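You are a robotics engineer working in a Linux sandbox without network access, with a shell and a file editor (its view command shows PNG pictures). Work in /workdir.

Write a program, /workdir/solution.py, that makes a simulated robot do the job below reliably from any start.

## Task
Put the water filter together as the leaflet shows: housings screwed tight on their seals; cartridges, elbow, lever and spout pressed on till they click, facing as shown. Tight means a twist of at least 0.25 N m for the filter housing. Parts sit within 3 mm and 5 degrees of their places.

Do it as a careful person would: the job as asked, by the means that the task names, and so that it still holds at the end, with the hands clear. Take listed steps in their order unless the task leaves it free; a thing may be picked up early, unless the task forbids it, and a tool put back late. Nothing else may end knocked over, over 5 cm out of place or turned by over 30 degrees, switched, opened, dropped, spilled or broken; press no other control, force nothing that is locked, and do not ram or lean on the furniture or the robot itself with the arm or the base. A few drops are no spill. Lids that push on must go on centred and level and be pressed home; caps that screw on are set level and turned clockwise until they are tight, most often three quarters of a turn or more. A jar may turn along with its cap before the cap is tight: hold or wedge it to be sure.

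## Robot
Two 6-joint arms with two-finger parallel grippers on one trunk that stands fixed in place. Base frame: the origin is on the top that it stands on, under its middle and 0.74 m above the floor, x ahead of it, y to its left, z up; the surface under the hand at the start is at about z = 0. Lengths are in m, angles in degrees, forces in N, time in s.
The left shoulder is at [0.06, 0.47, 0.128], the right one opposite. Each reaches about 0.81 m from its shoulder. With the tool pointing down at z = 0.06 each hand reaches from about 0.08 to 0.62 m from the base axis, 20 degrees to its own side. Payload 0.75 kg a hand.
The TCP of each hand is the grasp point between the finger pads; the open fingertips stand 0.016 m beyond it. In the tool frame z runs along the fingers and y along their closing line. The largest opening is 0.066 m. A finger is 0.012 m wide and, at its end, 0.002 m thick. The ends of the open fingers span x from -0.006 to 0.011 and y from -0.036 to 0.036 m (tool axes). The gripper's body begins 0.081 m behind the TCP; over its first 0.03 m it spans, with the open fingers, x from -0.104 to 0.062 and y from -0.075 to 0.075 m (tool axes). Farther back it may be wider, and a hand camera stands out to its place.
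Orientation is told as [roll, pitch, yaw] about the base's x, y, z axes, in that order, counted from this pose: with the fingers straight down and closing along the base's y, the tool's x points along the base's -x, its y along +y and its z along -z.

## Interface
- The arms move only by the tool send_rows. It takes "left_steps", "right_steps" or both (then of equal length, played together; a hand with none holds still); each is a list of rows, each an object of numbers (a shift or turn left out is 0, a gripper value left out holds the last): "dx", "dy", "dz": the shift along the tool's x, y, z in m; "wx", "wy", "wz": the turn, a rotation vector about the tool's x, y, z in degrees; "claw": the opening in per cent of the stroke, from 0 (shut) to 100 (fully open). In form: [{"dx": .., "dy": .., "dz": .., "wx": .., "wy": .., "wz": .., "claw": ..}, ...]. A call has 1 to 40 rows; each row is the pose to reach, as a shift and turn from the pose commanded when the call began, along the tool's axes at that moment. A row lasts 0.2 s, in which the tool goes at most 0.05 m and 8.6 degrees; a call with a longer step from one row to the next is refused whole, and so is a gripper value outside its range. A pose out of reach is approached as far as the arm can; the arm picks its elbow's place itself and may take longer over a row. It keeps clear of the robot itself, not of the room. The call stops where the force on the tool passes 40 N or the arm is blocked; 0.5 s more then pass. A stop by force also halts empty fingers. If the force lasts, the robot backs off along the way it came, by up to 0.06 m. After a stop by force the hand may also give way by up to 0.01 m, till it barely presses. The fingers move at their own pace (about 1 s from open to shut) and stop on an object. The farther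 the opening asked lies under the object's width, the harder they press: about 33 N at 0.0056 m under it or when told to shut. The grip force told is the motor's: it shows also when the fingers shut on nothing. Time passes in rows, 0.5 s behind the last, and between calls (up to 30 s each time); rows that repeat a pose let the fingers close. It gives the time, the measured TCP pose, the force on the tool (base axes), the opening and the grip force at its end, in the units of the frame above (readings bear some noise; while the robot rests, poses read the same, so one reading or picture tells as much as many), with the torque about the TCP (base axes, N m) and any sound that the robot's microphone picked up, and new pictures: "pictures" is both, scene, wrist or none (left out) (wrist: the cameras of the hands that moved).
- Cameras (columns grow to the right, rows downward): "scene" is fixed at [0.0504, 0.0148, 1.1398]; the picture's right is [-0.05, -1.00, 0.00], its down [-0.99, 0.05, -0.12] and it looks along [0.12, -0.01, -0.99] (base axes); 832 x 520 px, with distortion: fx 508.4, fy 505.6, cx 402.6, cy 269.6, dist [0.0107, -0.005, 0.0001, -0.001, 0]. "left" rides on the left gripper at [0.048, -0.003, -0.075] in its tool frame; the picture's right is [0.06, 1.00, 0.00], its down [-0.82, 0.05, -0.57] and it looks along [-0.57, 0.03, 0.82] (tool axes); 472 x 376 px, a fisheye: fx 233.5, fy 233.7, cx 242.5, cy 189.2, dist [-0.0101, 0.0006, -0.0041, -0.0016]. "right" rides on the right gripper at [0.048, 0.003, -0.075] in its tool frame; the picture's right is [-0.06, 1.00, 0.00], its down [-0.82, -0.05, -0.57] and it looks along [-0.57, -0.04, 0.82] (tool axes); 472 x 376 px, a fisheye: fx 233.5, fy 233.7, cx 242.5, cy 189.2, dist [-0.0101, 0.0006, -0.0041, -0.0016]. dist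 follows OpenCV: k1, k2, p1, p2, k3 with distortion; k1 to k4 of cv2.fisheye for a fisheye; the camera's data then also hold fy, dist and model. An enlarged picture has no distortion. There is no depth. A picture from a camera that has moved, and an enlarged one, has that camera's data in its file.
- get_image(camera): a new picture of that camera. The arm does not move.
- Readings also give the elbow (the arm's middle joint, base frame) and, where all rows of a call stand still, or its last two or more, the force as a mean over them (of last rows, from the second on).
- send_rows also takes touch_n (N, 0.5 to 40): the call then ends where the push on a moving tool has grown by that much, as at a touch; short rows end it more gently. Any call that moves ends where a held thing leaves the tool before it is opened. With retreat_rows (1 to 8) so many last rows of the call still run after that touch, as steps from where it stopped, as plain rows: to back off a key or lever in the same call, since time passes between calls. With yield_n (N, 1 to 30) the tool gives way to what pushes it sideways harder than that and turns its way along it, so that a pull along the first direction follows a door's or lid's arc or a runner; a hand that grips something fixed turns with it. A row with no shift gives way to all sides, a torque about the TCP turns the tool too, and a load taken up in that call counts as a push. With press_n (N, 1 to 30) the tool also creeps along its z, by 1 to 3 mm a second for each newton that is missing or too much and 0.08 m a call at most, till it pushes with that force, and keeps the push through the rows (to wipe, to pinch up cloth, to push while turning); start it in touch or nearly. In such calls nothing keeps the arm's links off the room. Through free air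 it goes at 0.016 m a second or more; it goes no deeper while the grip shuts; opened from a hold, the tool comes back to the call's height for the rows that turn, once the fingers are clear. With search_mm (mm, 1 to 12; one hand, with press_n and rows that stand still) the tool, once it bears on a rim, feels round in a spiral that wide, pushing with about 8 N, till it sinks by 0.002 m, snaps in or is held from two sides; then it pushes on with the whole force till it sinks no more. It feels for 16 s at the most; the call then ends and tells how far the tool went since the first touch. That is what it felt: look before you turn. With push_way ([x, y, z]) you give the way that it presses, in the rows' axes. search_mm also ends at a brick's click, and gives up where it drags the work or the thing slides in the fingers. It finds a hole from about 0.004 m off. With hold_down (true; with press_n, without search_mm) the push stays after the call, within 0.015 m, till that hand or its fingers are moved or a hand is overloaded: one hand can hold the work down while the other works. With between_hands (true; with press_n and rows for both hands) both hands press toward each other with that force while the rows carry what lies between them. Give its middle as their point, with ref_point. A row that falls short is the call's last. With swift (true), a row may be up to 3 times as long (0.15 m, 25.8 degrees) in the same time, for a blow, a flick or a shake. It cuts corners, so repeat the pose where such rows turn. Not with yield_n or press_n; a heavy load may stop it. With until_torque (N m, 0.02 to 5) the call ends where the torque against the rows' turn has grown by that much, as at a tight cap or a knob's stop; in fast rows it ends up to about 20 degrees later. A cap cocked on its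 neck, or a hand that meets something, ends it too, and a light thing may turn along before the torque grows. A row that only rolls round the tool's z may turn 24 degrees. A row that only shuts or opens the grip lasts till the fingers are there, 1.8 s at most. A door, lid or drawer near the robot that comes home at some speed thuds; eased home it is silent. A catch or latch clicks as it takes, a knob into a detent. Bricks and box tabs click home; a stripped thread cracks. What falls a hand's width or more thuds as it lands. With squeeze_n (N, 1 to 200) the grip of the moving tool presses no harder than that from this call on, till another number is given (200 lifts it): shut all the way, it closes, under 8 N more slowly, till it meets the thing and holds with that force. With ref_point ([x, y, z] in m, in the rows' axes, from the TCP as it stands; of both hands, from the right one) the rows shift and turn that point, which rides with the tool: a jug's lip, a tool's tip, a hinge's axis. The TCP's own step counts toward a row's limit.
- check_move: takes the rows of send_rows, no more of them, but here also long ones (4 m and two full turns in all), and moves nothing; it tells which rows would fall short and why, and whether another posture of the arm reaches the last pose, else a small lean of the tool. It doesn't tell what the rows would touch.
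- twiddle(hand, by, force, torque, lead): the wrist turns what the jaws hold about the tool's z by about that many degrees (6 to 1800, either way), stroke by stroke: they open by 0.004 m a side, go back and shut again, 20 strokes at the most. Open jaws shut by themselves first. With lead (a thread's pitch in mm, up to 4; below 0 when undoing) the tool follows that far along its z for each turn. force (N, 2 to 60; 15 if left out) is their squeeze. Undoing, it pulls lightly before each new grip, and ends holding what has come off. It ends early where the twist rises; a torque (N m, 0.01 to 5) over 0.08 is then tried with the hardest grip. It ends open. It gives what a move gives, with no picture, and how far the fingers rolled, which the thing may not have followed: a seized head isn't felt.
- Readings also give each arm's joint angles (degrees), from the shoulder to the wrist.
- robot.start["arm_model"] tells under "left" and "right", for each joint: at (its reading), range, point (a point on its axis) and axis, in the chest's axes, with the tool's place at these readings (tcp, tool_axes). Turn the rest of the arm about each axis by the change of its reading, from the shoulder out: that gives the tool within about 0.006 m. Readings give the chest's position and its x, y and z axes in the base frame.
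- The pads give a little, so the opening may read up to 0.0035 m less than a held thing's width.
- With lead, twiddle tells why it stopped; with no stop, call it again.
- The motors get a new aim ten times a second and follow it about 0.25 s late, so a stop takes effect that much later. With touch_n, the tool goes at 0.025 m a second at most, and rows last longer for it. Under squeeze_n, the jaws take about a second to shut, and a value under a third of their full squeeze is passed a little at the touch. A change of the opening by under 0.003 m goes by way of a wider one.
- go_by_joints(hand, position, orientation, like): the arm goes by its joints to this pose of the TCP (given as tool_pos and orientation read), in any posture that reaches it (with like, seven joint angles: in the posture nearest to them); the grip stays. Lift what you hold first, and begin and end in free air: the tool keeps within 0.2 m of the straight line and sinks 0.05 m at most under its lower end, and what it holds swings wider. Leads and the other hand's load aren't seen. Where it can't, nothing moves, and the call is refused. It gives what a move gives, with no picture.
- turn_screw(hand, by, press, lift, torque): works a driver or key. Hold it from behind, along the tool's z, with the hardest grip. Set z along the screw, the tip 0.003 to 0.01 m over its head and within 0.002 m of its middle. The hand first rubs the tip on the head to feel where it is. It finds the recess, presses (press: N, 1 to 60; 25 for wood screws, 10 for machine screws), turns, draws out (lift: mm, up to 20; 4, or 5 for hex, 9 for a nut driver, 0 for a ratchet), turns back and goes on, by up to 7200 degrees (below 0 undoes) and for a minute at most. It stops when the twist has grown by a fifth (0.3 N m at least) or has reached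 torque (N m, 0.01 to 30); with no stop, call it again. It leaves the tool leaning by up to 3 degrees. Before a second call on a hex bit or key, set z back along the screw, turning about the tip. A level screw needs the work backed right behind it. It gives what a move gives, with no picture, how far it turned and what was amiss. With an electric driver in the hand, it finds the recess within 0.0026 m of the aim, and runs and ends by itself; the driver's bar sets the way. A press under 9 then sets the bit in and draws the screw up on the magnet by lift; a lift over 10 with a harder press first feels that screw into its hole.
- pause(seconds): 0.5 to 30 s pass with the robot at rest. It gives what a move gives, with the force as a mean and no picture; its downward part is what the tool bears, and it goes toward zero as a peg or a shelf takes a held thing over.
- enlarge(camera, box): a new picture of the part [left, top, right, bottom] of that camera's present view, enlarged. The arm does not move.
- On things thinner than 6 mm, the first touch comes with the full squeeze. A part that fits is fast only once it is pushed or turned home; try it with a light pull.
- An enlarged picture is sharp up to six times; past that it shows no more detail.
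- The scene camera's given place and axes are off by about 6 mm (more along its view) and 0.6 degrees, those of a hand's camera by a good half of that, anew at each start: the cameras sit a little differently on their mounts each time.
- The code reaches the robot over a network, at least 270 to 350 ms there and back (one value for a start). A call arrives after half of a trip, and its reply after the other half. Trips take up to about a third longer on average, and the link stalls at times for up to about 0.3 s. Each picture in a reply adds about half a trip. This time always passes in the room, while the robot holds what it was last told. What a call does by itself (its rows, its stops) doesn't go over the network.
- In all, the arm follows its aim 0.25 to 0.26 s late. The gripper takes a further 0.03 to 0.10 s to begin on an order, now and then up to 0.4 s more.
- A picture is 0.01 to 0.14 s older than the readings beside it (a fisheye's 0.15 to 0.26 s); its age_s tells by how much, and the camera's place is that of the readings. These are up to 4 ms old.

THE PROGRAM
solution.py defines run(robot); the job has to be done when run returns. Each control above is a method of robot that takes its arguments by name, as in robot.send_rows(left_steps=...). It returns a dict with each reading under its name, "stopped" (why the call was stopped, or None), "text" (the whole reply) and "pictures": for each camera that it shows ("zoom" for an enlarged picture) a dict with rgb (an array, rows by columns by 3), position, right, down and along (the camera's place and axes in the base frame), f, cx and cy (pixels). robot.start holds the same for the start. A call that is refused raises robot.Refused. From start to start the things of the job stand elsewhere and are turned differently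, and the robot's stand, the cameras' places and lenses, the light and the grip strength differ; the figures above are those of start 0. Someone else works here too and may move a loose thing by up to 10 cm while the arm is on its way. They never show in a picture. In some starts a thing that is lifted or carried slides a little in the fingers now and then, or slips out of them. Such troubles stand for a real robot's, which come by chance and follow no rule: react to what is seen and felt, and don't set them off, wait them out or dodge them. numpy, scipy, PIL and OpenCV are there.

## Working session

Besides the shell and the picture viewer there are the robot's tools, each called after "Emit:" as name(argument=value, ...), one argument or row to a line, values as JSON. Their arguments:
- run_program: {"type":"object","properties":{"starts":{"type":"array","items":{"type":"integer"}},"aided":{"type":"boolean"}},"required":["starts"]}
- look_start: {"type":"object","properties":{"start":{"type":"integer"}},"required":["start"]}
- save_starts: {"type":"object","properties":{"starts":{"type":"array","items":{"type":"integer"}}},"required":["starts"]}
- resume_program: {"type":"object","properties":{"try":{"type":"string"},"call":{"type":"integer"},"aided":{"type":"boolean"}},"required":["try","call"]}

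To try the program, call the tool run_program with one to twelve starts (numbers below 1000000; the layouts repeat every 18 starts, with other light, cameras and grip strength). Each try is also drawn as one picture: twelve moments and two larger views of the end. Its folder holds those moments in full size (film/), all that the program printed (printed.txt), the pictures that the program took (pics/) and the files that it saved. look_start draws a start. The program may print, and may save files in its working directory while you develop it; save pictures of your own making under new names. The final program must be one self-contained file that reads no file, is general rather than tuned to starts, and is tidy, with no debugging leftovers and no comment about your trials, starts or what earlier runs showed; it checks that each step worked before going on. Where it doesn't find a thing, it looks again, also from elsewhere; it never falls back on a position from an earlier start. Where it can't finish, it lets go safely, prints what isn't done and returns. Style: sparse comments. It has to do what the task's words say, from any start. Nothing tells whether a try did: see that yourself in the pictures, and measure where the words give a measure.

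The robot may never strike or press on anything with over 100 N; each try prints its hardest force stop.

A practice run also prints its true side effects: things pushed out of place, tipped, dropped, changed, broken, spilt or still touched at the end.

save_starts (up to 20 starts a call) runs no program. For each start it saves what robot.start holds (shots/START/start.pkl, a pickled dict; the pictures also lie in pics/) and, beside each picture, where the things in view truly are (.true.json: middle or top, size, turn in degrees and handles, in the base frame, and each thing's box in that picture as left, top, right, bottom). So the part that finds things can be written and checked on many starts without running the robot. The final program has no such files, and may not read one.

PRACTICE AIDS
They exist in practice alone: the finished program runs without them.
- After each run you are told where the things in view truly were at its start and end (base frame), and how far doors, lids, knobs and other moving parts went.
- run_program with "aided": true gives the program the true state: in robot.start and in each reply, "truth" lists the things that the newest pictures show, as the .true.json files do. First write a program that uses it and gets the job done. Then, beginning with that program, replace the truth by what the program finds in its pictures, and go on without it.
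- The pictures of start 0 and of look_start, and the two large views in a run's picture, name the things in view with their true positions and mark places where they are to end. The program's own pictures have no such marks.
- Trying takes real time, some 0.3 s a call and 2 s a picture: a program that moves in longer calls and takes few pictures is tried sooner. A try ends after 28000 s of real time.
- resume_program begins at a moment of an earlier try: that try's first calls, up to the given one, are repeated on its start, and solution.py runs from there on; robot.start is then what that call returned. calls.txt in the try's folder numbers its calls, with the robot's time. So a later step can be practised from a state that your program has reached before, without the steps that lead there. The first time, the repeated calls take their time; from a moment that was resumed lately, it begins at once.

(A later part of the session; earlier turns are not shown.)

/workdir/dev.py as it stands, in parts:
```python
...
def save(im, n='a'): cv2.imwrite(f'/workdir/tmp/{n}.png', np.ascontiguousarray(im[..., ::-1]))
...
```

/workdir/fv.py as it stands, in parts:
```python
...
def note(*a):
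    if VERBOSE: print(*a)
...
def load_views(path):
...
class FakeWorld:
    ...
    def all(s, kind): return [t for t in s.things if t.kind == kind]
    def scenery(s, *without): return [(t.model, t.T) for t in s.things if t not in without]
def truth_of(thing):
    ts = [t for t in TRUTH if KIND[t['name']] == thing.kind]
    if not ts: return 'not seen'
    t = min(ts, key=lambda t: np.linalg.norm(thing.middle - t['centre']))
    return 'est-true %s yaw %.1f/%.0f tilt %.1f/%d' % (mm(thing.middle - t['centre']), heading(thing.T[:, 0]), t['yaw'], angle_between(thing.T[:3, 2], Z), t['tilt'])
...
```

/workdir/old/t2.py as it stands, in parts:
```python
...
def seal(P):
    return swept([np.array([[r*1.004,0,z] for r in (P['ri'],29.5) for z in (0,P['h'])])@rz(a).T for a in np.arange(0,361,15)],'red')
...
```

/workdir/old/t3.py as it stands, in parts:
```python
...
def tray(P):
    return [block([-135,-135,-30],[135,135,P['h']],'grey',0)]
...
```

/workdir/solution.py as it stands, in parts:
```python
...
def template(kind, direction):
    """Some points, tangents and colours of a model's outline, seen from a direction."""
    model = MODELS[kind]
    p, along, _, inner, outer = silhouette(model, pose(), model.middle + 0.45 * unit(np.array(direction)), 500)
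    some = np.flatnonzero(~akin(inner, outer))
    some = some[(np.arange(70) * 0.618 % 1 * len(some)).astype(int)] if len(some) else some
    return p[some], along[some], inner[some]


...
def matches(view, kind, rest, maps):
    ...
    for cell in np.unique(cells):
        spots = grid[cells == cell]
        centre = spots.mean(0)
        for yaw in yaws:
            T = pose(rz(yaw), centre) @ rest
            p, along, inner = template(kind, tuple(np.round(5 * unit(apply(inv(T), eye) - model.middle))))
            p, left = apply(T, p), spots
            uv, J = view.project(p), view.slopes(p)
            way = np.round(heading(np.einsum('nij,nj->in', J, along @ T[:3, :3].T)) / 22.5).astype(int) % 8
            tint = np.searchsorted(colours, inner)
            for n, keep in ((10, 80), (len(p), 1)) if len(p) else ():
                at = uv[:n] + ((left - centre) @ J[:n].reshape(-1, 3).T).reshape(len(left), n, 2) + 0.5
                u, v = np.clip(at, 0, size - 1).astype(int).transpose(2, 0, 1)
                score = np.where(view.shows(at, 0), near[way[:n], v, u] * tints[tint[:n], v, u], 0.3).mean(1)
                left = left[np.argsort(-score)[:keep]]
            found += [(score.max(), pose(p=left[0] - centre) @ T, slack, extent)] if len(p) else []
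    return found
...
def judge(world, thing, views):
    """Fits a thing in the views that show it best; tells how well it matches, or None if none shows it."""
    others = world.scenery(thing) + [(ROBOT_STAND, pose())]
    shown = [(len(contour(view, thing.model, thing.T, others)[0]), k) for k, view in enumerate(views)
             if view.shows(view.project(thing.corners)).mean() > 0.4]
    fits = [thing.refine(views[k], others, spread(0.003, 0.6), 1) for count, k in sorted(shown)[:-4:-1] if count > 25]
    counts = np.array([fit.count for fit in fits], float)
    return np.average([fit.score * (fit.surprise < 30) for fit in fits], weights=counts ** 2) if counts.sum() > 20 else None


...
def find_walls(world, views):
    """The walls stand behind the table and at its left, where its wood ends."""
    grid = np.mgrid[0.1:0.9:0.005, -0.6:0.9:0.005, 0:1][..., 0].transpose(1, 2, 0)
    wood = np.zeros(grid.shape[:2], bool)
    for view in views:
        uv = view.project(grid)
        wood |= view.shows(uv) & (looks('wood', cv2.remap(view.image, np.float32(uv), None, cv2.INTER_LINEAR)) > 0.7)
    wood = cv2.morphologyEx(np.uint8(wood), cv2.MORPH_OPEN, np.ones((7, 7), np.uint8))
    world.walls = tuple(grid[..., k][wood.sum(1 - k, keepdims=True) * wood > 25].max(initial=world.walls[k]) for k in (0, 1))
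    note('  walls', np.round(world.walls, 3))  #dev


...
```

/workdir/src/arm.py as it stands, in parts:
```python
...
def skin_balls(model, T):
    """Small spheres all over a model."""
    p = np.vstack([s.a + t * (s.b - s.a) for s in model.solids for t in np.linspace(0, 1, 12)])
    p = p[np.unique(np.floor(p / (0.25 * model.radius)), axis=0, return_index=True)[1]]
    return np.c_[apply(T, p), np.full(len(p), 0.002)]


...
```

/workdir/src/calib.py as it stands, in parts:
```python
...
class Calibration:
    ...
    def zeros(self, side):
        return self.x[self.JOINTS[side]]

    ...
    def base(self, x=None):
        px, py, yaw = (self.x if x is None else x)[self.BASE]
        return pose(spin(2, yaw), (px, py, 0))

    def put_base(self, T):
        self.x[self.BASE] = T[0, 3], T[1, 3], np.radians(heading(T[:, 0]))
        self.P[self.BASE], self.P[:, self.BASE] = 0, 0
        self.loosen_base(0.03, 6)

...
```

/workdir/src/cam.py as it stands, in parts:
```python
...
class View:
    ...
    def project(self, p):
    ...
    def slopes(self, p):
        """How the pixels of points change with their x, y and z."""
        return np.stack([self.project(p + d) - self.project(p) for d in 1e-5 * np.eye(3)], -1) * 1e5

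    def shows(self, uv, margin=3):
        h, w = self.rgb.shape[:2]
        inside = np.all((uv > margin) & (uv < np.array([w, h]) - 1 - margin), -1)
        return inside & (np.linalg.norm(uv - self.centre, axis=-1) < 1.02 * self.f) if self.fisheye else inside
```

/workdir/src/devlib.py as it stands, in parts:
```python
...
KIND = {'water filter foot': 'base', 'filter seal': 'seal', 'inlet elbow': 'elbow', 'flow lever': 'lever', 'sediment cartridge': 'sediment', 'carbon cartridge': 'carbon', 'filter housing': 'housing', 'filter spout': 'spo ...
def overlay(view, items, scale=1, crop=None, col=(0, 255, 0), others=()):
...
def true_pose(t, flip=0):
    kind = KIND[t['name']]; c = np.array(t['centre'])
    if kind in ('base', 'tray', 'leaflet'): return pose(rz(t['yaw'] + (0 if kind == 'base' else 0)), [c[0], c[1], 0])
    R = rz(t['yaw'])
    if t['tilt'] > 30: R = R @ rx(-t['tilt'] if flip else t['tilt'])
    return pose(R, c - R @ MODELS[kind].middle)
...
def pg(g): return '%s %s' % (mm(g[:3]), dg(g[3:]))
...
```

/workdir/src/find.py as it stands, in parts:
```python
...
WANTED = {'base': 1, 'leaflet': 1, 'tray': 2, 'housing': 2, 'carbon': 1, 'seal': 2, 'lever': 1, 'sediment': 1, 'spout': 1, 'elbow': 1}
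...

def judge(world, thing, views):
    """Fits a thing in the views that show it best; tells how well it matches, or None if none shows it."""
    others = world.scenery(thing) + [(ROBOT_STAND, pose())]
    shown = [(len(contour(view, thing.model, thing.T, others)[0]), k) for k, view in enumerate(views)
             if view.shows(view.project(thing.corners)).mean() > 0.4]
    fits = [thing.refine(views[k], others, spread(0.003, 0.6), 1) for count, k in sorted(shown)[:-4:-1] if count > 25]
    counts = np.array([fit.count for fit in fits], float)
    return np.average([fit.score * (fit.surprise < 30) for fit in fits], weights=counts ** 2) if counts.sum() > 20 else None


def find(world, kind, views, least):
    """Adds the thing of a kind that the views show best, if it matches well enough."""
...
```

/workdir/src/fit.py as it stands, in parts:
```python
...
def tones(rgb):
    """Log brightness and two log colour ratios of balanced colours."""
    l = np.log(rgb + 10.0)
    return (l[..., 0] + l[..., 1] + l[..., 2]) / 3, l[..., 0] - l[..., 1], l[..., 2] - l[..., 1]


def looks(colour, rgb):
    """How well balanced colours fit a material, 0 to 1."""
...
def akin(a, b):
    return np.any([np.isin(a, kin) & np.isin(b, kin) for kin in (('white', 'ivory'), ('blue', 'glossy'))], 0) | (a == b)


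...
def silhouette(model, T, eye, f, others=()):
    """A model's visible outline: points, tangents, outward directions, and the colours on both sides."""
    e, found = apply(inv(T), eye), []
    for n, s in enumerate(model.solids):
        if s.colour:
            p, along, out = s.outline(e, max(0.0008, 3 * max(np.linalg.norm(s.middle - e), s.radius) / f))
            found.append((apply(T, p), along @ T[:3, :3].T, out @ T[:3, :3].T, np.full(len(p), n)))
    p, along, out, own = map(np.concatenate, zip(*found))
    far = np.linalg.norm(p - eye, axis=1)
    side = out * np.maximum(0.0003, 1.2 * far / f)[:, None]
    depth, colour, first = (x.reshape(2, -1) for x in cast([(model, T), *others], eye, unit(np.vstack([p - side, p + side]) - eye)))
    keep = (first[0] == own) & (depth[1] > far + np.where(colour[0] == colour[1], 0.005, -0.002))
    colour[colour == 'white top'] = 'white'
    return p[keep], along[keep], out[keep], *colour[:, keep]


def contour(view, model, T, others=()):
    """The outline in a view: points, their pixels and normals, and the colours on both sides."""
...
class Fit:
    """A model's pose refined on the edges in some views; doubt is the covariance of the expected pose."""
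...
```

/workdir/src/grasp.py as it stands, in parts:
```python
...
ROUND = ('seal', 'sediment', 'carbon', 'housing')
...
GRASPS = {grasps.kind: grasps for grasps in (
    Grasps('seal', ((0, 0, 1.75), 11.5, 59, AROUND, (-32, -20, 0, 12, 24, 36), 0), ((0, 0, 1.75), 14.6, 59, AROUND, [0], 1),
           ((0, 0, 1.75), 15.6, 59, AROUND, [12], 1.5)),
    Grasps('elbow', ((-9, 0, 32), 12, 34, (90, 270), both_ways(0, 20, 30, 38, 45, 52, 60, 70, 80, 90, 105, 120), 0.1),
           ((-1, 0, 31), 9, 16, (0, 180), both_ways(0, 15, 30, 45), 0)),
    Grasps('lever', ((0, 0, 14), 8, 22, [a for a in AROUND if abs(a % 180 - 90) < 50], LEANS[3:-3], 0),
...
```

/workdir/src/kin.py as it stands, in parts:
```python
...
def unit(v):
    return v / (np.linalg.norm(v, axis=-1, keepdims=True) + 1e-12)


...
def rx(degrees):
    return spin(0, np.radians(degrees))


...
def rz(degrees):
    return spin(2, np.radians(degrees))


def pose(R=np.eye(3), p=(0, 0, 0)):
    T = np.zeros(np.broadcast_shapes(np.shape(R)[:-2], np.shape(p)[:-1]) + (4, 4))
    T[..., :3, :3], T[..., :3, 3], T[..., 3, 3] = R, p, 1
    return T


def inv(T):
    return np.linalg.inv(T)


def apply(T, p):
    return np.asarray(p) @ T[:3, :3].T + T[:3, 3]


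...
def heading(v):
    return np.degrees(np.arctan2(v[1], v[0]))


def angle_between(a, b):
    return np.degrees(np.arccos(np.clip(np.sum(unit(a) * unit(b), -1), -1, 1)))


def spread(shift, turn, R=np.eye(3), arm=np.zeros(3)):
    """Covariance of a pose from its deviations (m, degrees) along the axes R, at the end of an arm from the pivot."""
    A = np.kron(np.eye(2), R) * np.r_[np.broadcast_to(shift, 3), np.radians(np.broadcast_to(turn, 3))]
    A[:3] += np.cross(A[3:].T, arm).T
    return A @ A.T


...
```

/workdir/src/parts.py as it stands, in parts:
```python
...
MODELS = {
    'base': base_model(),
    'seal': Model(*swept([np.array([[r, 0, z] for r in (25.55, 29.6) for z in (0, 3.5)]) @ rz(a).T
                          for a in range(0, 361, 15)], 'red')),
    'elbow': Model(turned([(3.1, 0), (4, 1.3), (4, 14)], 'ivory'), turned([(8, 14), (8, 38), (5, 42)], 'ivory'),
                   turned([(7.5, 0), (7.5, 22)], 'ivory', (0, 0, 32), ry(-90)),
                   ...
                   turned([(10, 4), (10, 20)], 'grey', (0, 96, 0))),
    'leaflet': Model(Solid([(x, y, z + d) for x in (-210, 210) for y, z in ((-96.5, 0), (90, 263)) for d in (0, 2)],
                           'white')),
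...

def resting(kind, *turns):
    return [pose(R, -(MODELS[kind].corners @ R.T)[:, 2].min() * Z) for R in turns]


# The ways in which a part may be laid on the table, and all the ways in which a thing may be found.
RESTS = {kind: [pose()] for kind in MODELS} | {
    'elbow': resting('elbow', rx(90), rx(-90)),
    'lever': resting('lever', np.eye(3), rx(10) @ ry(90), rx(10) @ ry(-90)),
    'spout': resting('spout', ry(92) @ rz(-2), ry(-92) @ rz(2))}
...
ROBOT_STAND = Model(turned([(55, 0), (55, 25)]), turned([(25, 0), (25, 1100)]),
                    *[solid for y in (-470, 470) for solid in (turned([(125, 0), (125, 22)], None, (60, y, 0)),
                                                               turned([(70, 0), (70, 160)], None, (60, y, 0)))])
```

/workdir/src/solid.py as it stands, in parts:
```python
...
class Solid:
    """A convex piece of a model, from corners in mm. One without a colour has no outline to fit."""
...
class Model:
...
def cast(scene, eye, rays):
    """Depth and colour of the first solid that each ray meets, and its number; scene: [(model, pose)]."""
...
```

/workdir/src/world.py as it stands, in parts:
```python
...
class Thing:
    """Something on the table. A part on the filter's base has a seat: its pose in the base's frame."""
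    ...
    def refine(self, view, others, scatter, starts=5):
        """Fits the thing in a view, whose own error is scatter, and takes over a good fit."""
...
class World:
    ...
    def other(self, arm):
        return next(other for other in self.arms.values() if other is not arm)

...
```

View /workdir/tmp/a.png

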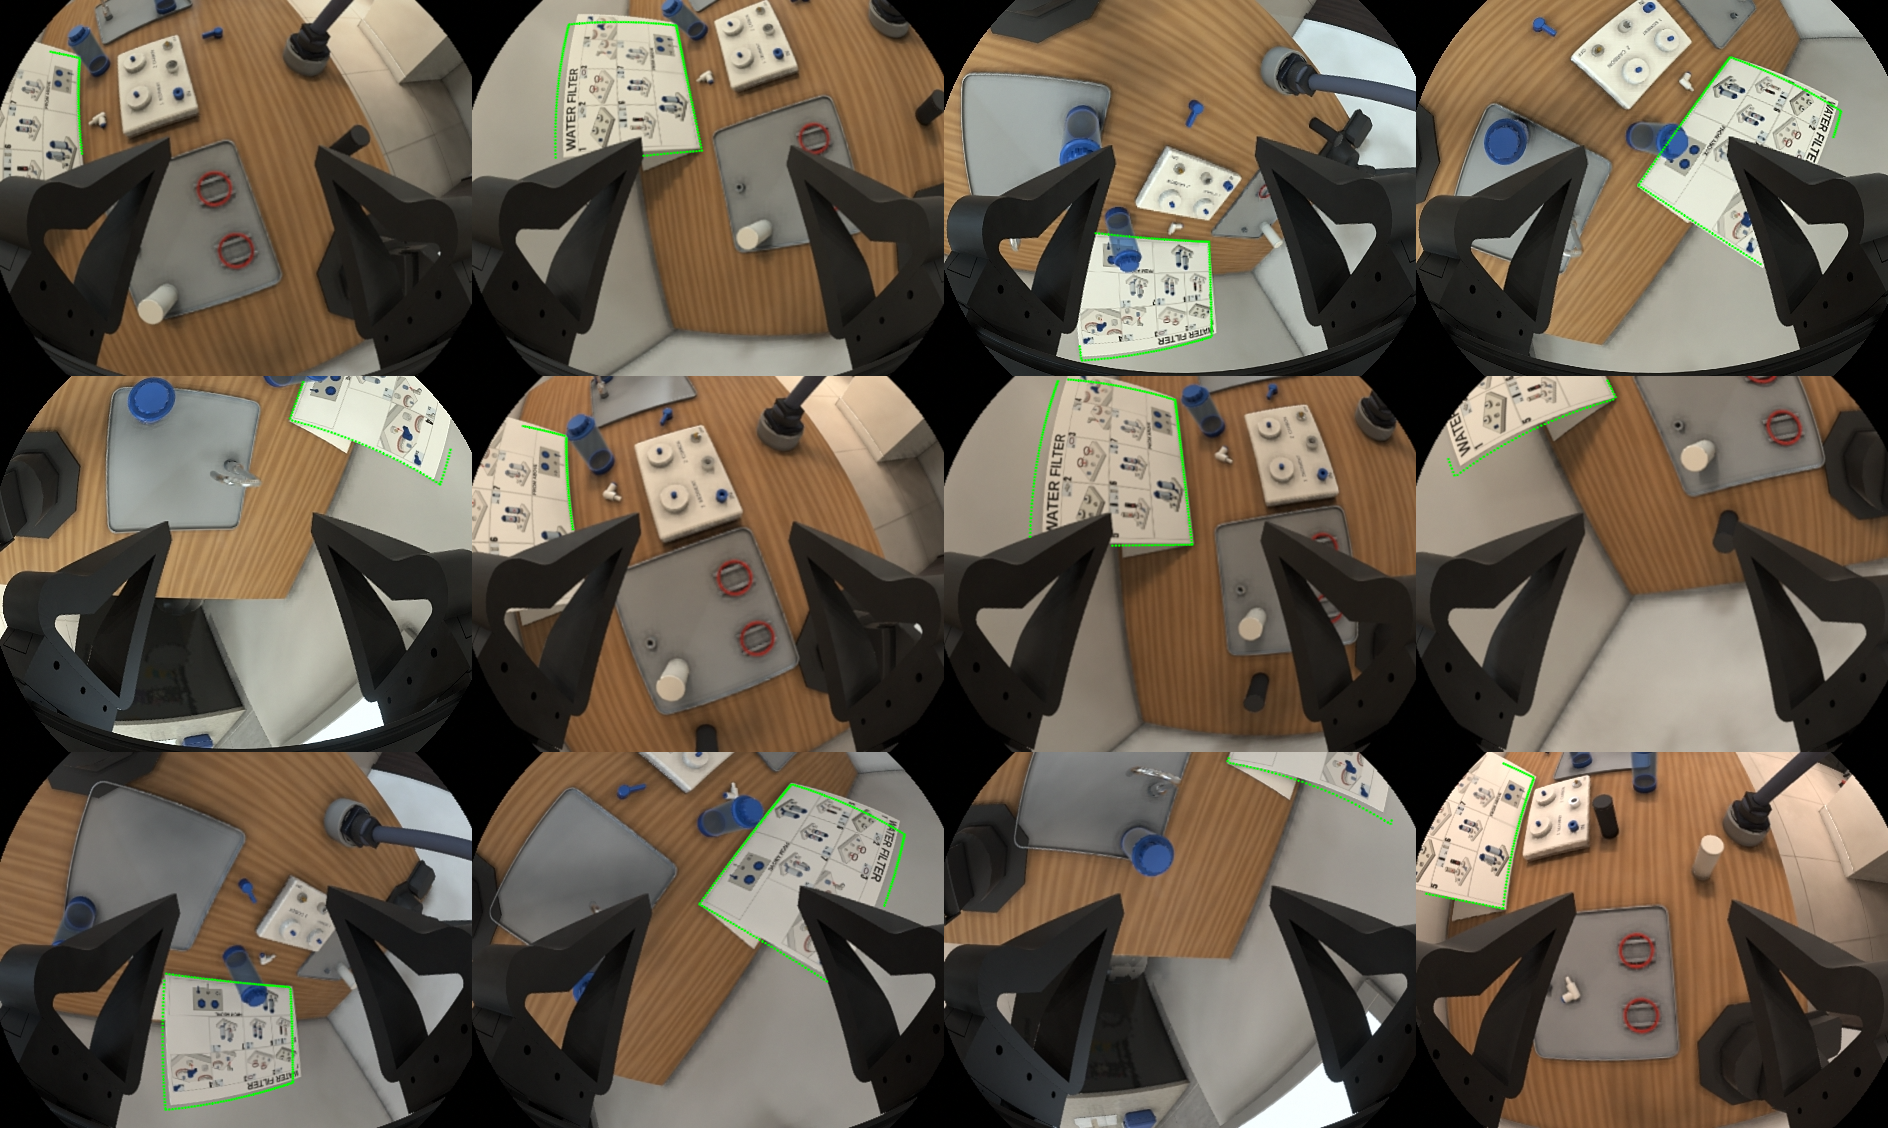

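```bash
cd /workdir && cat > t21.py <<'EOF'
import fv
from fv import *
data = []
for p in sorted(glob.glob('runs/017_*/views*.pkl'))[:4]:
    views, things, truth = load_views(p)
    t = [t for t in truth if KIND[t['name']] == 'leaflet'][0]; T = true_pose(t)
    data += [(v, T) for v in views[::2] if v.shows(v.project(apply(T, MODELS['leaflet'].corners))).mean() > 0.4]
for w in (210, 212):
  for yt in (50, 56, 62, 68, 74):
    for zt in (258, 263, 268):
        m = Model(Solid([(x, y, z + d) for x in (-w, w) for y, z in ((-96.5, 0), (yt, zt)) for d in (0, 2)], 'white'))
        fs = [Fit([v], m, T, spread(0.002, 0.4)) for v, T in data]
        print(w, yt, zt, round(np.average([f.score for f in fs], weights=[f.count for f in fs]), 3), round(np.mean([f.surprise for f in fs]), 1), pg(np.mean([f.miss for f in fs], 0)))
EOF
OMP_NUM_THREADS=1 python t21.py
```

```text
210 50 258 0.895 15.5 [-2.7, -0.0, 3.9] [-0.1, 0.4, -0.2]
210 50 263 0.901 8.6 [-1.3, 0.1, 0.6] [-0.0, 0.3, -0.1]
210 50 268 0.888 13.7 [0.1, 0.3, -2.8] [0.1, 0.2, -0.0]
210 56 258 0.895 11.1 [-2.8, 0.1, 2.4] [-0.0, 0.0, -0.2]
210 56 263 0.897 10.4 [-1.4, 0.2, -0.9] [0.0, -0.1, -0.1]
210 56 268 0.857 20.6 [-0.1, 0.3, -3.6] [0.1, -0.1, -0.0]
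210 62 258 0.89 13.4 [-2.8, 0.2, 0.8] [-0.0, -0.3, -0.1]
210 62 263 0.877 18.0 [-1.5, 0.2, -2.2] [0.0, -0.4, -0.0]
210 62 268 0.842 33.4 [-0.2, 0.5, -4.6] [0.1, -0.4, -0.0]
210 68 258 0.87 21.3 [-2.9, 0.2, -0.5] [0.0, -0.6, -0.0]
210 68 263 0.844 31.0 [-1.6, 0.4, -3.0] [0.0, -0.6, -0.0]
210 68 268 0.783 32.7 [-1.1, 0.6, -2.2] [0.0, -0.3, 0.0]
210 74 258 0.825 31.1 [-2.7, 0.3, -1.5] [-0.0, -0.7, -0.0]
210 74 263 0.796 45.9 [-1.4, 0.5, -4.4] [0.0, -0.7, 0.0]
210 74 268 0.755 34.4 [-1.8, 0.9, -1.1] [0.0, -0.4, 0.0]
212 50 258 0.889 16.1 [-2.4, 0.5, 3.6] [-0.1, 0.4, -0.3]
212 50 263 0.899 9.4 [-0.9, 0.7, 0.2] [-0.0, 0.3, -0.2]
212 50 268 0.896 14.5 [0.5, 0.8, -2.9] [0.0, 0.2, -0.1]
212 56 258 0.894 11.3 [-2.5, 0.6, 2.0] [-0.1, 0.0, -0.2]
212 56 263 0.9 10.5 [-1.0, 0.7, -1.2] [-0.0, -0.0, -0.1]
212 56 268 0.881 21.6 [0.3, 0.8, -4.3] [0.0, -0.1, -0.0]
212 62 258 0.892 12.9 [-2.5, 0.7, 0.6] [-0.1, -0.3, -0.1]
212 62 263 0.89 18.1 [-1.1, 0.8, -2.6] [0.0, -0.4, -0.1]
212 62 268 0.848 33.5 [0.1, 0.9, -5.1] [0.0, -0.4, -0.0]
212 68 258 0.884 20.9 [-2.6, 0.7, -0.9] [-0.0, -0.6, -0.1]
212 68 263 0.862 31.0 [-1.3, 0.8, -3.6] [0.0, -0.6, -0.0]
212 68 268 0.786 32.3 [-0.8, 1.0, -2.7] [0.0, -0.3, 0.0]
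212 74 258 0.836 29.4 [-2.4, 0.3, -2.0] [0.0, -0.8, -0.0]
212 74 263 0.822 47.2 [-1.2, 0.9, -4.7] [-0.0, -0.8, -0.0]
212 74 268 0.758 34.0 [-1.5, 1.3, -1.5] [0.0, -0.4, 0.0]
```

```bash
cd /workdir && python - <<'EOF'
import re
s = open('src/parts.py').read()
old = s[s.index("    'leaflet': Model("):s.index("}\n\n\ndef resting")]
new = """    'leaflet': Model(Solid([(x, y, z + d) for x in (-210, 210) for y, z in ((-97.5, 0), (54, 262)) for d in (0, 2)], 'white'),
                     Solid([(x, y, z) for x in (-205, 205) for y, z in ((-90, 0), (56, 255), (97, 0))])),
"""
s = s.replace(old, new); open('src/parts.py', 'w').write(s)
s = open('src/find.py').read()
s = s.replace("def judge(world, thing, views):", "def judge(world, thing, views, scatter=spread(0.003, 0.6)):").replace("others, spread(0.003, 0.6), 1) for", "others, scatter, 1) for")
open('src/find.py', 'w').write(s)
EOF
cat > t22.py <<'EOF'
# per kind: rank of the true pose among matches, and judged quality at the true pose
import fv
from fv import *
fv.VERBOSE = False
files = sorted(glob.glob('runs/017_*/views*.pkl')) + ['runs/016_start0/views0046.pkl', 'runs/016_start1/views0046.pkl', 'runs/016_start2/views0048.pkl']
part = int(sys.argv[1]); kinds = sys.argv[2:] or [k for k in WANTED if k != 'base']
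for p in files[part::2]:
    views, things, truth = load_views(p); fv.TRUTH = truth; w = FakeWorld(things); line = p[5:16]
    for kind in [k for k in WANTED if k != 'base']:
        for n in range(WANTED[kind]):
            if kind in kinds:
                rec = []; fv.note.__globals__['note']; t0 = time.time()
                import dev; dev.note = lambda *a: rec.append(a); dev.truth_of = truth_of
                ok = find(w, kind, views, 0)
                if not ok: line += ' | %s NONE' % kind; continue
                th = w.things[-1]; ts = [t for t in truth if KIND[t['name']] == kind]
                err = min([np.linalg.norm(th.middle - t['centre']) for t in ts] or [9]) * 1000
                line += ' | %s %s%.0f %s/%s %.0fs' % (kind[:4], '' if err < 12 else 'BAD', err, rec[-1][2][0][1], rec[-1][2][1][1] if len(rec[-1][2]) > 1 else '-', time.time() - t0)
                if err > 12: w.things.pop()
            else:
                ts = [t for t in truth if KIND[t['name']] == kind]
                if n < len(ts) and kind in ('leaflet', 'tray', 'housing', 'carbon', 'sediment'): w.things.append(Thing(kind, true_pose(ts[n])))
    print(line, flush=True)
EOF
export OMP_NUM_THREADS=1; python t22.py 0 > tmp/o0 2>&1 & python t22.py 1 > tmp/o1 2>&1; wait; cat tmp/o0 tmp/o1
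```

```text
Still running in the background as job /tmp/bash_jobs.1000/5b62cf1563d9 (pid 5116).
```

```bash
cd /workdir && cat tmp/o0 tmp/o1; ps aux | grep t22 | head
```

```text
017_start21 | leaf BAD108 0.92/0.88 13s | tray 5 0.72/0.72 17s | tray 7 0.61/0.60 16s | hous 5 0.89/0.87 6s | hous 4 0.87/0.32 6s | carb 3 0.93/0.49 6s | seal 6 0.90/0.93 1s | seal 6 0.93/0.10 1s | leve 4 0.99/0.99 11s | sedi 5 1.00/0.68 6s | spou BAD400 0.45/0.42 19s | elbo 3 0.85/0.73 10s
017_start24 | leaf BAD378 0.20/0.13 14s | tray BAD13 0.75/0.70 21s | tray BAD13 0.75/0.70 20s | hous 11 0.88/0.86 5s | hous 11 0.86/0.15 5s | carb 10 0.89/0.40 6s | seal BAD16 0.87/0.82 1s | seal BAD16 0.87/0.82 1s | leve 9 0.96/0.98 12s | sedi BAD13 0.93/0.55 7s | spou BAD12 0.58/0.45 20s | elbo BAD14 0.96/0.64 10s
017_start26 | leaf BAD165 0.19/0.12 16s | tray 11 0.88/0.87 30s | tray 10 0.84/0.83 37s | hous 9 0.91/0.94 7s | hous 8 0.94/0.07 7s | carb 10 0.87/0.32 8s | seal 11 0.94/0.85 1s | seal BAD13 0.85/0.12 1s | leve 7 0.65/0.63 17s | sedi 9 0.96/0.62 9s | spou BAD415 0.41/0.41 42s | elbo BAD448 0.51/0.49 14s
017_start29 | leaf BAD78 0.54/0.19 21s | tray 5 0.84/0.83 25s | tray 9 0.66/0.66 34s | hous 3 0.89/0.86 9s | hous 3 0.86/0.17 9s | carb 2 0.77/0.41 9s | seal 8 0.87/0.88 1s | seal 10 0.79/0.09 1s | leve 3 0.96/0.96 12s | sedi 7 0.95/0.67 7s | spou BAD566 0.41/0.35 23s | elbo 6 0.97/0.51 11s
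017_start31 | leaf 5 0.92/0.87 13s | tray 6 0.84/0.83 16s | tray 5 0.83/0.83 16s | hous 1 0.84/0.77 6s | hous 4 0.77/0.33 7s | carb BAD144 0.34/0.30 7s | seal 6 0.90/0.90 1s | seal 7 0.90/0.10 1s | leve 3 0.93/0.94 13s | sedi 2 0.94/0.96 7s | spou BAD574 0.50/0.48 22s | elbo 4 0.91/0.92 14s
016_start0/ | leaf 3 0.96/0.95 23s | tray 7 0.75/0.73 37s | tray 7 0.70/0.70 22s | hous 4 0.95/0.89 9s | hous 3 0.89/0.23 7s | carb 5 0.84/0.48 8s | seal 7 0.87/0.89 1s | seal 7 0.89/0.12 2s | leve 6 0.86/0.88 13s | sedi 3 0.93/0.33 8s | spou 6 0.73/0.40 24s | elbo 5 0.94/0.93 12s
017_start23 | leaf 2 0.95/0.86 12s | tray 8 0.73/0.73 17s | tray 7 0.71/0.69 17s | hous 2 0.90/0.87 6s | hous 3 0.87/0.33 6s | carb 7 0.97/0.38 7s | seal 10 0.93/0.91 1s | seal 10 0.91/0.91 1s | leve 5 0.96/0.97 12s | sedi 6 1.00/0.75 6s | spou BAD316 0.45/0.40 19s | elbo 5 0.91/0.91 10s
017_start25 | leaf BAD876 0.92/0.93 13s | tray 6 0.74/0.74 18s | tray 6 0.68/0.67 17s | hous 4 0.88/0.78 6s | hous 5 0.79/0.85 6s | carb 1 0.90/0.31 6s | seal 5 0.91/0.89 1s | seal 6 0.89/0.13 1s | leve 2 0.98/0.97 12s | sedi BAD631 0.61/0.57 6s | spou 6 0.65/0.45 19s | elbo 1 0.84/0.84 10s
017_start28 | leaf 5 0.87/0.87 13s | tray 9 0.77/0.76 18s | tray 6 0.66/0.64 28s | hous 5 0.91/0.90 6s | hous 4 0.90/0.07 7s | carb 7 0.98/0.45 7s | seal 7 0.92/0.80 1s | seal 10 0.80/0.10 2s | leve 6 0.79/0.79 12s | sedi 5 0.97/0.82 8s | spou BAD192 0.42/0.39 31s | elbo 5 0.89/0.16 14s
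017_start30 | leaf 7 0.82/0.24 25s | tray 7 0.71/0.70 22s | tray 6 0.64/0.64 27s | hous 4 0.92/0.89 7s | hous 5 0.89/0.51 7s | carb 8 0.82/0.58 7s | seal 8 0.92/0.92 2s | seal 7 0.92/0.91 2s | leve 4 0.26/0.27 21s | sedi 7 0.98/0.57 11s | spou BAD727 0.45/0.44 28s | elbo 9 0.87/0.61 12s
017_start32 | leaf BAD282 0.10/0.09 15s | tray 6 0.74/0.73 20s | tray 8 0.54/0.54 19s | hous 6 0.95/0.91 5s | hous 4 0.91/0.12 5s | carb 3 0.74/0.38 6s | seal 7 0.90/0.83 1s | seal 9 0.83/0.10 1s | leve 7 0.96/0.90 10s | sedi 4 0.98/0.48 6s | spou BAD498 0.39/0.38 22s | elbo 4 0.88/0.87 12s
016_start1/ | leaf 1 0.91/0.91 14s | tray 5 0.82/0.83 20s | tray 6 0.79/0.79 28s | hous 3 0.87/0.79 8s | hous 5 0.81/0.07 10s | carb 4 0.85/0.55 10s | seal 7 0.90/0.84 1s | seal 6 0.84/0.13 1s | leve 5 0.94/0.93 13s | sedi 1 1.00/0.76 11s | spou BAD374 0.45/0.35 31s | elbo 2 0.86/0.17 13s
agent     5239  0.0  0.0   4320  2680 ?        S    06:16   0:00 grep t22
```

```bash
cd /workdir && pkill -f t22.py; cp src/find.py old/find_v1.py && cat > src/find.py <<'EOF'


# ---- Finding things

WANTED = {'base': 1, 'leaflet': 1, 'tray': 2, 'housing': 2, 'carbon': 1, 'seal': 2, 'lever': 1, 'sediment': 1, 'spout': 1, 'elbow': 1}
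YAWS = {'tray': (0, 90), 'leaflet': (-110, -70)}
AREAS = np.array([(x, s * y) for s in (1, -1) for x, y in ((0.17, 0.13), (0.5, 0.13), (0.5, 0.45), (0.25, 0.42))])
HOLDER, CRADLES = pose(rx(2), (0, 0.096, 0.0055)), [(x, -0.075, 0.015) for x in (-0.055, 0.055)]


@lru_cache(None)
def template(kind, direction):
    """Some points, tangents and colours of a model's outline, seen from a direction."""
    model = MODELS[kind]
    p, along, _, inner, outer = silhouette(model, pose(), model.middle + 0.45 * unit(np.array(direction)), 500)
    some = np.flatnonzero(~akin(inner, outer))
    some = some[(np.arange(70) * 0.618 % 1 * len(some)).astype(int)] if len(some) else some
    return p[some], along[some], inner[some]


def widened(image, pixels):
    return cv2.dilate(image, np.ones((2 * int(pixels + 0.5) + 1,) * 2, np.uint8))


def covered(view, scene):
    """The pixels that the solids of a scene take up."""
    mask = np.zeros(view.rgb.shape[:2], np.uint8)
    for model, T in scene:
        for s in model.solids:
            p = apply(T, np.linspace(s.a, s.b, 9).reshape(-1, 3))
            p = p[angle_between(p - view.T[:3, 3], view.T[:3, 2]) < 75]
            if len(p):
                cv2.fillConvexPoly(mask, cv2.convexHull(np.int32(view.project(p))), 1)
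    return mask > 0


def edge_maps(view):
    """The strength of a view's edges in eight directions, without those of the robot."""
    tone = np.stack(tones(cv2.GaussianBlur(view.image, (0, 0), 0.8)), -1) * np.float32([0.4, 0.55, 0.55])
    gx, gy = cv2.Sobel(tone, -1, 1, 0), cv2.Sobel(tone, -1, 0, 1)
    xx, yy, xy = (gx * gx).sum(-1), (gy * gy).sum(-1), (gx * gy).sum(-1)
    robot = widened(np.float32(covered(view, view.blockers)), 3)
    strength = (xx + yy) / (xx + yy + 0.12 ** 2) * (1 - 0.7 * robot)
    return np.float32([strength * np.maximum(0, ((yy - xx) * np.cos(a) - 2 * xy * np.sin(a)) / (xx + yy + 1e-9)) ** 2
                       for a in np.arange(8) * np.pi / 4])


def matches(view, maps, kind, rest, region, solid):
    """Scores and poses of the best matches of a thing's outline, all over a region of the table and all round."""
    model, eye, size = MODELS[kind], view.T[:3, 3], np.array(view.rgb.shape[1::-1])
    rest = pose(p=apply(rest, model.middle) * [-1, -1, 0]) @ rest
    middle, extent = apply(rest, model.middle), np.linalg.norm(apply(rest, model.corners)[:, :2], axis=1).max()
    slack = 0.0015 + 0.05 * extent
    grid = np.mgrid[region[0][0]:region[1][0]:1.2 * slack, region[0][1]:region[1][1]:1.2 * slack, 0:1].reshape(3, -1).T
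    grid = grid[view.shows(view.project(grid + middle), 0)]
    if not len(grid):
        return []
    scale = view.f / np.median(np.linalg.norm(grid + middle - eye, axis=1))
    colours = sorted({s.colour for s in model.solids} - {None, 'white top'})
    tints = np.array([widened(np.float32(0.1 + 0.9 * looks(c, view.image)), slack * scale) for c in colours])
    near = np.array([(widened(m, slack * scale) + widened(m, 0.4 * slack * scale)) / 2 for m in maps])
    promise = widened(near.max(0) * tints.max(0), np.median(model.half) * scale)
    grid = grid[promise[tuple(view.project(grid + middle).astype(int).T[::-1])] > 0.5]
    if kind in GRASPS:
        to = grid + middle - eye
        grid = grid[cast([*solid, *view.blockers], eye, unit(to))[0] > np.linalg.norm(to, axis=1)]
    yaws = [0] if kind in ROUND and rest[2, 2] > 0.9 else np.arange(*YAWS.get(kind, (0, 360)), np.degrees(2 * slack / extent))
    cells, found = np.floor(grid / 0.1) @ [100, 1, 0], []
    for cell in np.unique(cells):
        spots = grid[cells == cell]
        centre = spots.mean(0)
        for n, yaw in enumerate(yaws):
            T = pose(rz(yaw), centre) @ rest
            p, along, inner = template(kind, tuple(np.round(5 * unit(apply(inv(T), eye) - model.middle))))
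            p, left = apply(T, p), spots
            uv, J = view.project(p), view.slopes(p)
            way = np.round(heading(np.einsum('nij,nj->in', J, along @ T[:3, :3].T)) / 22.5).astype(int) % 8
            tint = np.searchsorted(colours, inner)
            for n, keep in ((10, 80), (len(p), 1)) if len(p) else ():
                at = uv[:n] + ((left - centre) @ J[:n].reshape(-1, 3).T).reshape(len(left), n, 2) + 0.5
                u, v = np.clip(at, 0, size - 1).astype(int).transpose(2, 0, 1)
                score = np.where(view.shows(at, 0), near[way[:n], v, u] * tints[tint[:n], v, u], 0.3).mean(1)
                left = left[np.argsort(-score)[:keep]]
            found += [(score.max(), pose(p=left[0] - centre) @ T, eye)] if len(p) else []
    return found


class Survey:
    """Finds things in a set of views, whose own errors are scatter."""

    def __init__(self, world, views, scatter, region=None):
        self.world, self.views, self.scatter = world, views, scatter
        self.region = ((-0.02, -0.7), world.walls) if region is None else region
        self.edges = [edge_maps(view) for view in views]
        self.explained = []

    def judge(self, thing, starts=1):
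        """Fits a thing in the views that show it best; tells how well it matches, or None if none shows it."""
        others = self.world.scenery(thing) + [(ROBOT_STAND, pose())]
        shown = [(len(contour(view, thing.model, thing.T, others)[0]), k) for k, view in enumerate(self.views)
                 if view.shows(view.project(thing.corners)).mean() > 0.4]
        fits = [thing.refine(self.views[k], others, self.scatter, starts) for count, k in sorted(shown)[:-4:-1] if count > 25]
        counts = np.array([fit.count for fit in fits], float)
        return np.average([fit.score * (fit.surprise < 30) for fit in fits], weights=counts ** 2) if counts.sum() > 20 else None

    def guesses(self, kind, rests):
        for thing in set(self.world.things) - set(self.explained):
            self.explained.append(thing)
            for view, maps in zip(self.views, self.edges):
                outline = np.zeros(maps.shape[1:], np.float32)
                outline[tuple(np.int32(contour(view, thing.model, thing.T)[1] + 0.5).T[::-1])] = 1
                maps *= 1 - 0.7 * widened(outline, 3)
        solid = [(ROBOT_STAND, pose())] + [(t.model, t.T) for t in self.world.things if t.kind not in ('tray', 'rails')]
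        return [match for view, maps in zip(self.views, self.edges) if view.fisheye != (kind in GRASPS)
                for rest in rests for match in matches(view, maps, kind, rest, self.region, solid)]

    def lay(self, thing, eye):
        """Slides a part along the line of sight till it rests on the table, a tray or the base."""
        below = [(t.model, t.T) for t in self.world.things if t.kind in ('tray', 'rails', 'base')]
        for _ in range(2):
            p, above = skin_balls(thing.model, thing.T)[:, :3], thing.middle * [1, 1, 0] + 10 * Z
            ground = np.maximum(10 - cast(below, above, unit(p - above))[0], 0)
            thing.T = pose(p=(eye - thing.middle) / (eye - thing.middle)[2] * (ground - p[:, 2]).max()) @ thing.T
        return np.ptp(ground[p[:, 2] < p[:, 2].min() + 0.01]) > 0.002 and thing.kind != 'seal'

    def rank(self, kind, guesses, tries, starts=1):
        """Fits the best few of the guesses that differ; the things come back in the order of their quality."""
        tried = []
        for score, T, eye in sorted(guesses, key=lambda guess: -guess[0]):
            thing, corners = Thing(kind, T), apply(T, MODELS[kind].corners)
            extent = np.linalg.norm((corners - thing.middle)[:, :2], axis=1).max()
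            slack = 0.0015 + 0.05 * extent
            if any(np.linalg.norm(other.middle - thing.middle) < 0.9 * extent for other in self.world.all(kind)) or \
                    any(np.abs(old - corners).max() < 4 * slack for old, _ in tried):
                continue
            thing.unsure = kind in GRASPS and self.lay(thing, eye)
            lift, tilt = (0.003, 12) if thing.unsure else (0.002, 1.5) if kind in GRASPS else (0.0003, 0.05)
            thing.doubt = spread([slack, slack, lift], [tilt, tilt, np.degrees(slack / extent)])
            refuted = sum(k == kind and np.linalg.norm(p - thing.middle) < 0.015 for k, p in self.world.refuted)
            thing.quality = (self.judge(thing, starts) or 0) + 0.3 * (score - 0.8) - 0.15 * refuted
            thing.match = score  #dev
            tried.append((corners, thing))
            if len(tried) == tries:
                break
        things = sorted((thing for _, thing in tried), key=lambda thing: -thing.quality)
        note('  rank', kind, ['%.2f/%.2f' % (t.match, t.quality) for t in things[:5]], things and (bool(things[0].unsure), truth_of(things[0])))  #dev
        return things

    def find(self, kind, rests, least):
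        """Adds the missing things of a kind that match well enough."""
        world, guesses = self.world, None
        while len(world.all(kind)) < WANTED[kind]:
            holders = [tray.T @ pose(rz(a)) @ HOLDER for tray in world.all('tray') for a in range(0, 360, 90) if kind == 'spout']
            things = self.rank(kind, [(0.8, T, T[:3, 3] + Z) for T in holders], 8)
            if not things or things[0].quality < 0.5:
                guesses = guesses or self.guesses(kind, rests)
                things = self.rank(kind, guesses, 6)
            if not things or things[0].quality < least:
                return
            things[0].unsure |= things[0].quality < 0.8
            world.things.append(things[0])
            if kind == 'base':
                world.calibration.put_base(things[0].T)
            elif kind == 'seal' and not world.all('rails'):
                self.find_rails(things[0])

    def find_rails(self, seal):
        """The seals come on rails, which lie along one side of a tray."""
        for T in (tray.T @ pose(rz(a)) for tray in self.world.all('tray') for a in range(0, 360, 90)):
            if np.linalg.norm(apply(T, CRADLES) - seal.middle, axis=1).min() < 0.02:
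                self.world.things.append(Thing('rails', T))
                self.lay(seal, seal.middle + Z)
                seal.doubt = spread([0.004, 0.004, 0.001], 1.5)
                return self.judge(seal)


def find_walls(world, views):
    """The walls stand behind the table and at its left, where its wood ends."""
    grid = np.mgrid[0.1:0.9:0.005, -0.6:0.9:0.005, 0:1][..., 0].transpose(1, 2, 0)
    wood = np.zeros(grid.shape[:2], bool)
    for view in views:
        uv = view.project(grid)
        wood |= view.shows(uv) & (looks('wood', cv2.remap(view.image, np.float32(uv), None, cv2.INTER_LINEAR)) > 0.7)
    wood = cv2.morphologyEx(np.uint8(wood), cv2.MORPH_OPEN, np.ones((7, 7), np.uint8))
    world.walls = tuple(grid[..., k][wood.sum(1 - k, keepdims=True) * wood > 25].max(initial=world.walls[k]) for k in (0, 1))
    note('  walls', np.round(world.walls, 3))  #dev
EOF
sed -i 's/askew/unsure/g' src/world.py src/job.py
cat > t22.py <<'EOF'
import fv, dev
from fv import *
files = sorted(glob.glob('runs/017_*/views*.pkl')) + ['runs/016_start0/views0046.pkl', 'runs/016_start1/views0046.pkl', 'runs/016_start2/views0048.pkl']
files = [f for f in files if '26' not in f[:17]]
part = int(sys.argv[1]); rec = []
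dev.note = lambda *a: rec.append(a); dev.truth_of = truth_of
for p in files[part::2]:
    views, things, truth = load_views(p); fv.TRUTH = truth; w = FakeWorld(things); line = p[5:16]; t00 = time.time()
    find_walls(w, views); sv = Survey(w, views, spread(0.004, 0.7)); line += ' %s' % np.round(w.walls, 2)
    for kind in [k for k in WANTED if k != 'base']:
        t0 = time.time(); del rec[:]; sv.find(kind, RESTS[kind], 0.5); line += ' | ' + kind[:4]
        for th in w.all(kind):
            ts = [t for t in truth if KIND[t['name']] == kind]
            err = min([np.linalg.norm((th.middle - t['centre'])[:2]) for t in ts] or [9]) * 1000
            line += ' %s%.0f %.2f%s' % ('' if err < 20 else 'BAD', err, th.quality, '?' * int(th.unsure))
        if len(w.all(kind)) < WANTED[kind]: line += ' MISSING'
        line += ' %.0fs' % (time.time() - t0)
    print(line, 'rails' * len(w.all('rails')), '%.0fs' % (time.time() - t00), flush=True)
EOF
export OMP_NUM_THREADS=1; timeout 550 python t22.py 0 > tmp/o0 2>&1 & timeout 550 python t22.py 1 > tmp/o1 2>&1; wait; cat tmp/o0 tmp/o1
```

```text
017_start21 [0.74 0.62] | leaf 6 0.90 4s | tray 1 0.72? 6 0.62? 8s | hous 5 0.92 3 0.90 1s | carb 2 0.86 1s | seal 3 0.93 1 0.93 3s | leve 3 1.03 7s | sedi 5 1.00 2s | spou 5 0.66? 1s | elbo 2 0.90 10s rails 39s
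017_start24 [0.72 0.63] | leaf 9 0.84 5s | tray 10 0.73? 14 0.72? 9s | hous 11 0.93 11 0.92 1s | carb 9 0.92 1s | seal 13 0.87 13 0.81 1s | leve 9 0.99 7s | sedi 13 0.93 1s | spou 11 0.57? 1s | elbo 14 0.95 8s rails 35s
017_start28 [0.74 0.72] | leaf 5 0.86 2s | tray 8 0.72? 3 0.59? 8s | hous 4 0.92 4 0.92 1s | carb 7 1.00 1s | seal 5 0.94 6 0.75? 1s | leve 4 0.84 4s | sedi 5 0.96 1s | spou 2 0.66? 1s | elbo 5 0.90 7s rails 26s
017_start30 [0.74 0.58] | leaf 8 0.83 2s | tray 5 0.69? 2 0.64? 8s | hous 3 0.92 3 0.91 1s | carb 8 0.80 1s | seal 5 0.96 4 0.93 1s | leve MISSING 4s | sedi 7 0.99 1s | spou 4 0.58? 1s | elbo 10 0.87 8s rails 27s
017_start32 [0.74 0.68] | leaf 5 0.83 2s | tray 3 0.79? 6 0.56? 7s | hous 4 0.94 6 0.93 1s | carb 2 0.77? 1s | seal 3 0.91 4 0.80 1s | leve 6 0.96 5s | sedi 4 0.97 1s | spou 3 0.68? 1s | elbo 1 0.88 7s rails 24s
016_start1/ [0.73 0.77] | leaf 1 0.91 2s | tray 2 0.84 3 0.81 5s | hous 3 0.90 5 0.80 1s | carb 1 0.84 1s | seal 1 0.87 1 0.86 1s | leve 5 0.97 3s | sedi 1 1.00 1s | spou 5 0.64? 1s | elbo 3 0.84? 6s rails 21s
017_start23 [0.68 0.67] | leaf 2 0.91 4s | tray 5 0.80? 3 0.71? 7s | hous 0 0.90 4 0.90 1s | carb 7 0.92 1s | seal 7 0.92 8 0.88 2s | leve 4 1.00 8s | sedi 6 1.02 2s | spou 2 0.67? 2s | elbo 5 0.93 12s rails 40s
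017_start25 [0.69 0.58] | leaf 2 0.90 5s | tray 3 0.75? 3 0.66? 8s | hous 4 0.92 6 0.81? 1s | carb 1 0.89 1s | seal 0 0.94 1 0.90 1s | leve 2 1.01 10s | sedi MISSING 2s | spou 6 0.66? 1s | elbo 3 0.82 11s rails 40s
017_start29 [0.74 0.72] | leaf 8 0.85 5s | tray 3 0.83 7 0.68? 19s | hous 3 0.94 3 0.87 2s | carb 2 0.74? 1s | seal 5 0.88 5 0.67? 1s | leve 3 1.00 4s | sedi 7 0.97 1s | spou 2 0.67? 2s | elbo 6 1.00 9s rails 44s
017_start31 [0.74 0.72] | leaf 6 0.85 2s | tray 2 0.82 2 0.82 6s | hous 1 0.84? 2 0.79? 1s | carb BAD991 0.57? 1s | seal 3 0.90 3 0.90 2s | leve 0 0.96 5s | sedi 2 0.99 1s | spou 2 0.65? 1s | elbo 4 0.92 7s rails 24s
016_start0/ [0.73 0.72] | leaf 2 0.95 2s | tray 5 0.72? 5 0.69? 5s | hous 3 0.96 3 0.90 1s | carb 4 0.83 1s | seal 4 0.88 3 0.88 1s | leve 5 0.87? 4s | sedi 3 0.96 1s | spou 5 0.73? 1s | elbo 3 0.96 6s rails 22s
016_start2/ [0.74 0.76] | leaf 3 0.95 2s | tray 3 0.78? 3 0.59? 5s | hous 5 0.97 2 0.92 1s | carb 1 0.95 1s | seal 1 0.95 1 0.88 1s | leve 4 1.02 4s | sedi 5 0.98 1s | spou 2 0.60? 1s | elbo 4 0.80? 6s rails 22s
```

```bash
cd /workdir && cat > t21.py <<'EOF'
import fv
from fv import *
ims = []
for p in ['runs/017_start32/views0062.pkl', 'runs/017_start28/views0047.pkl']:
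    views, things, truth = load_views(p)
    for t in [t for t in truth if KIND[t['name']] == 'tray']:
        T = true_pose(t)
        for v in views:
            if v.shows(v.project(apply(T, MODELS['tray'].corners))).mean() > 0.6:
                f = Fit([v], MODELS['tray'], T, spread(0.004, 0.7))
                print(v.fisheye, round(f.score, 2), round(f.count), pg(f.miss))
                if not v.fisheye: ims.append(overlay(v, [(MODELS['tray'], f.T)], 2))
print(t)
save(grid(ims[:2], 2))
EOF
OMP_NUM_THREADS=1 python t21.py
```

```text
Traceback (most recent call last):
  File "/workdir/t21.py", line 5, in <module>
    views, things, truth = load_views(p)
                           ~~~~~~~~~~^^^
  File "/workdir/fv.py", line 9, in load_views
    raw, things, truth = pickle.load(open(path, 'rb'))
                                     ~~~~^^^^^^^^^^^^
FileNotFoundError: [Errno 2] No such file or directory: 'runs/017_start32/views0062.pkl'
```

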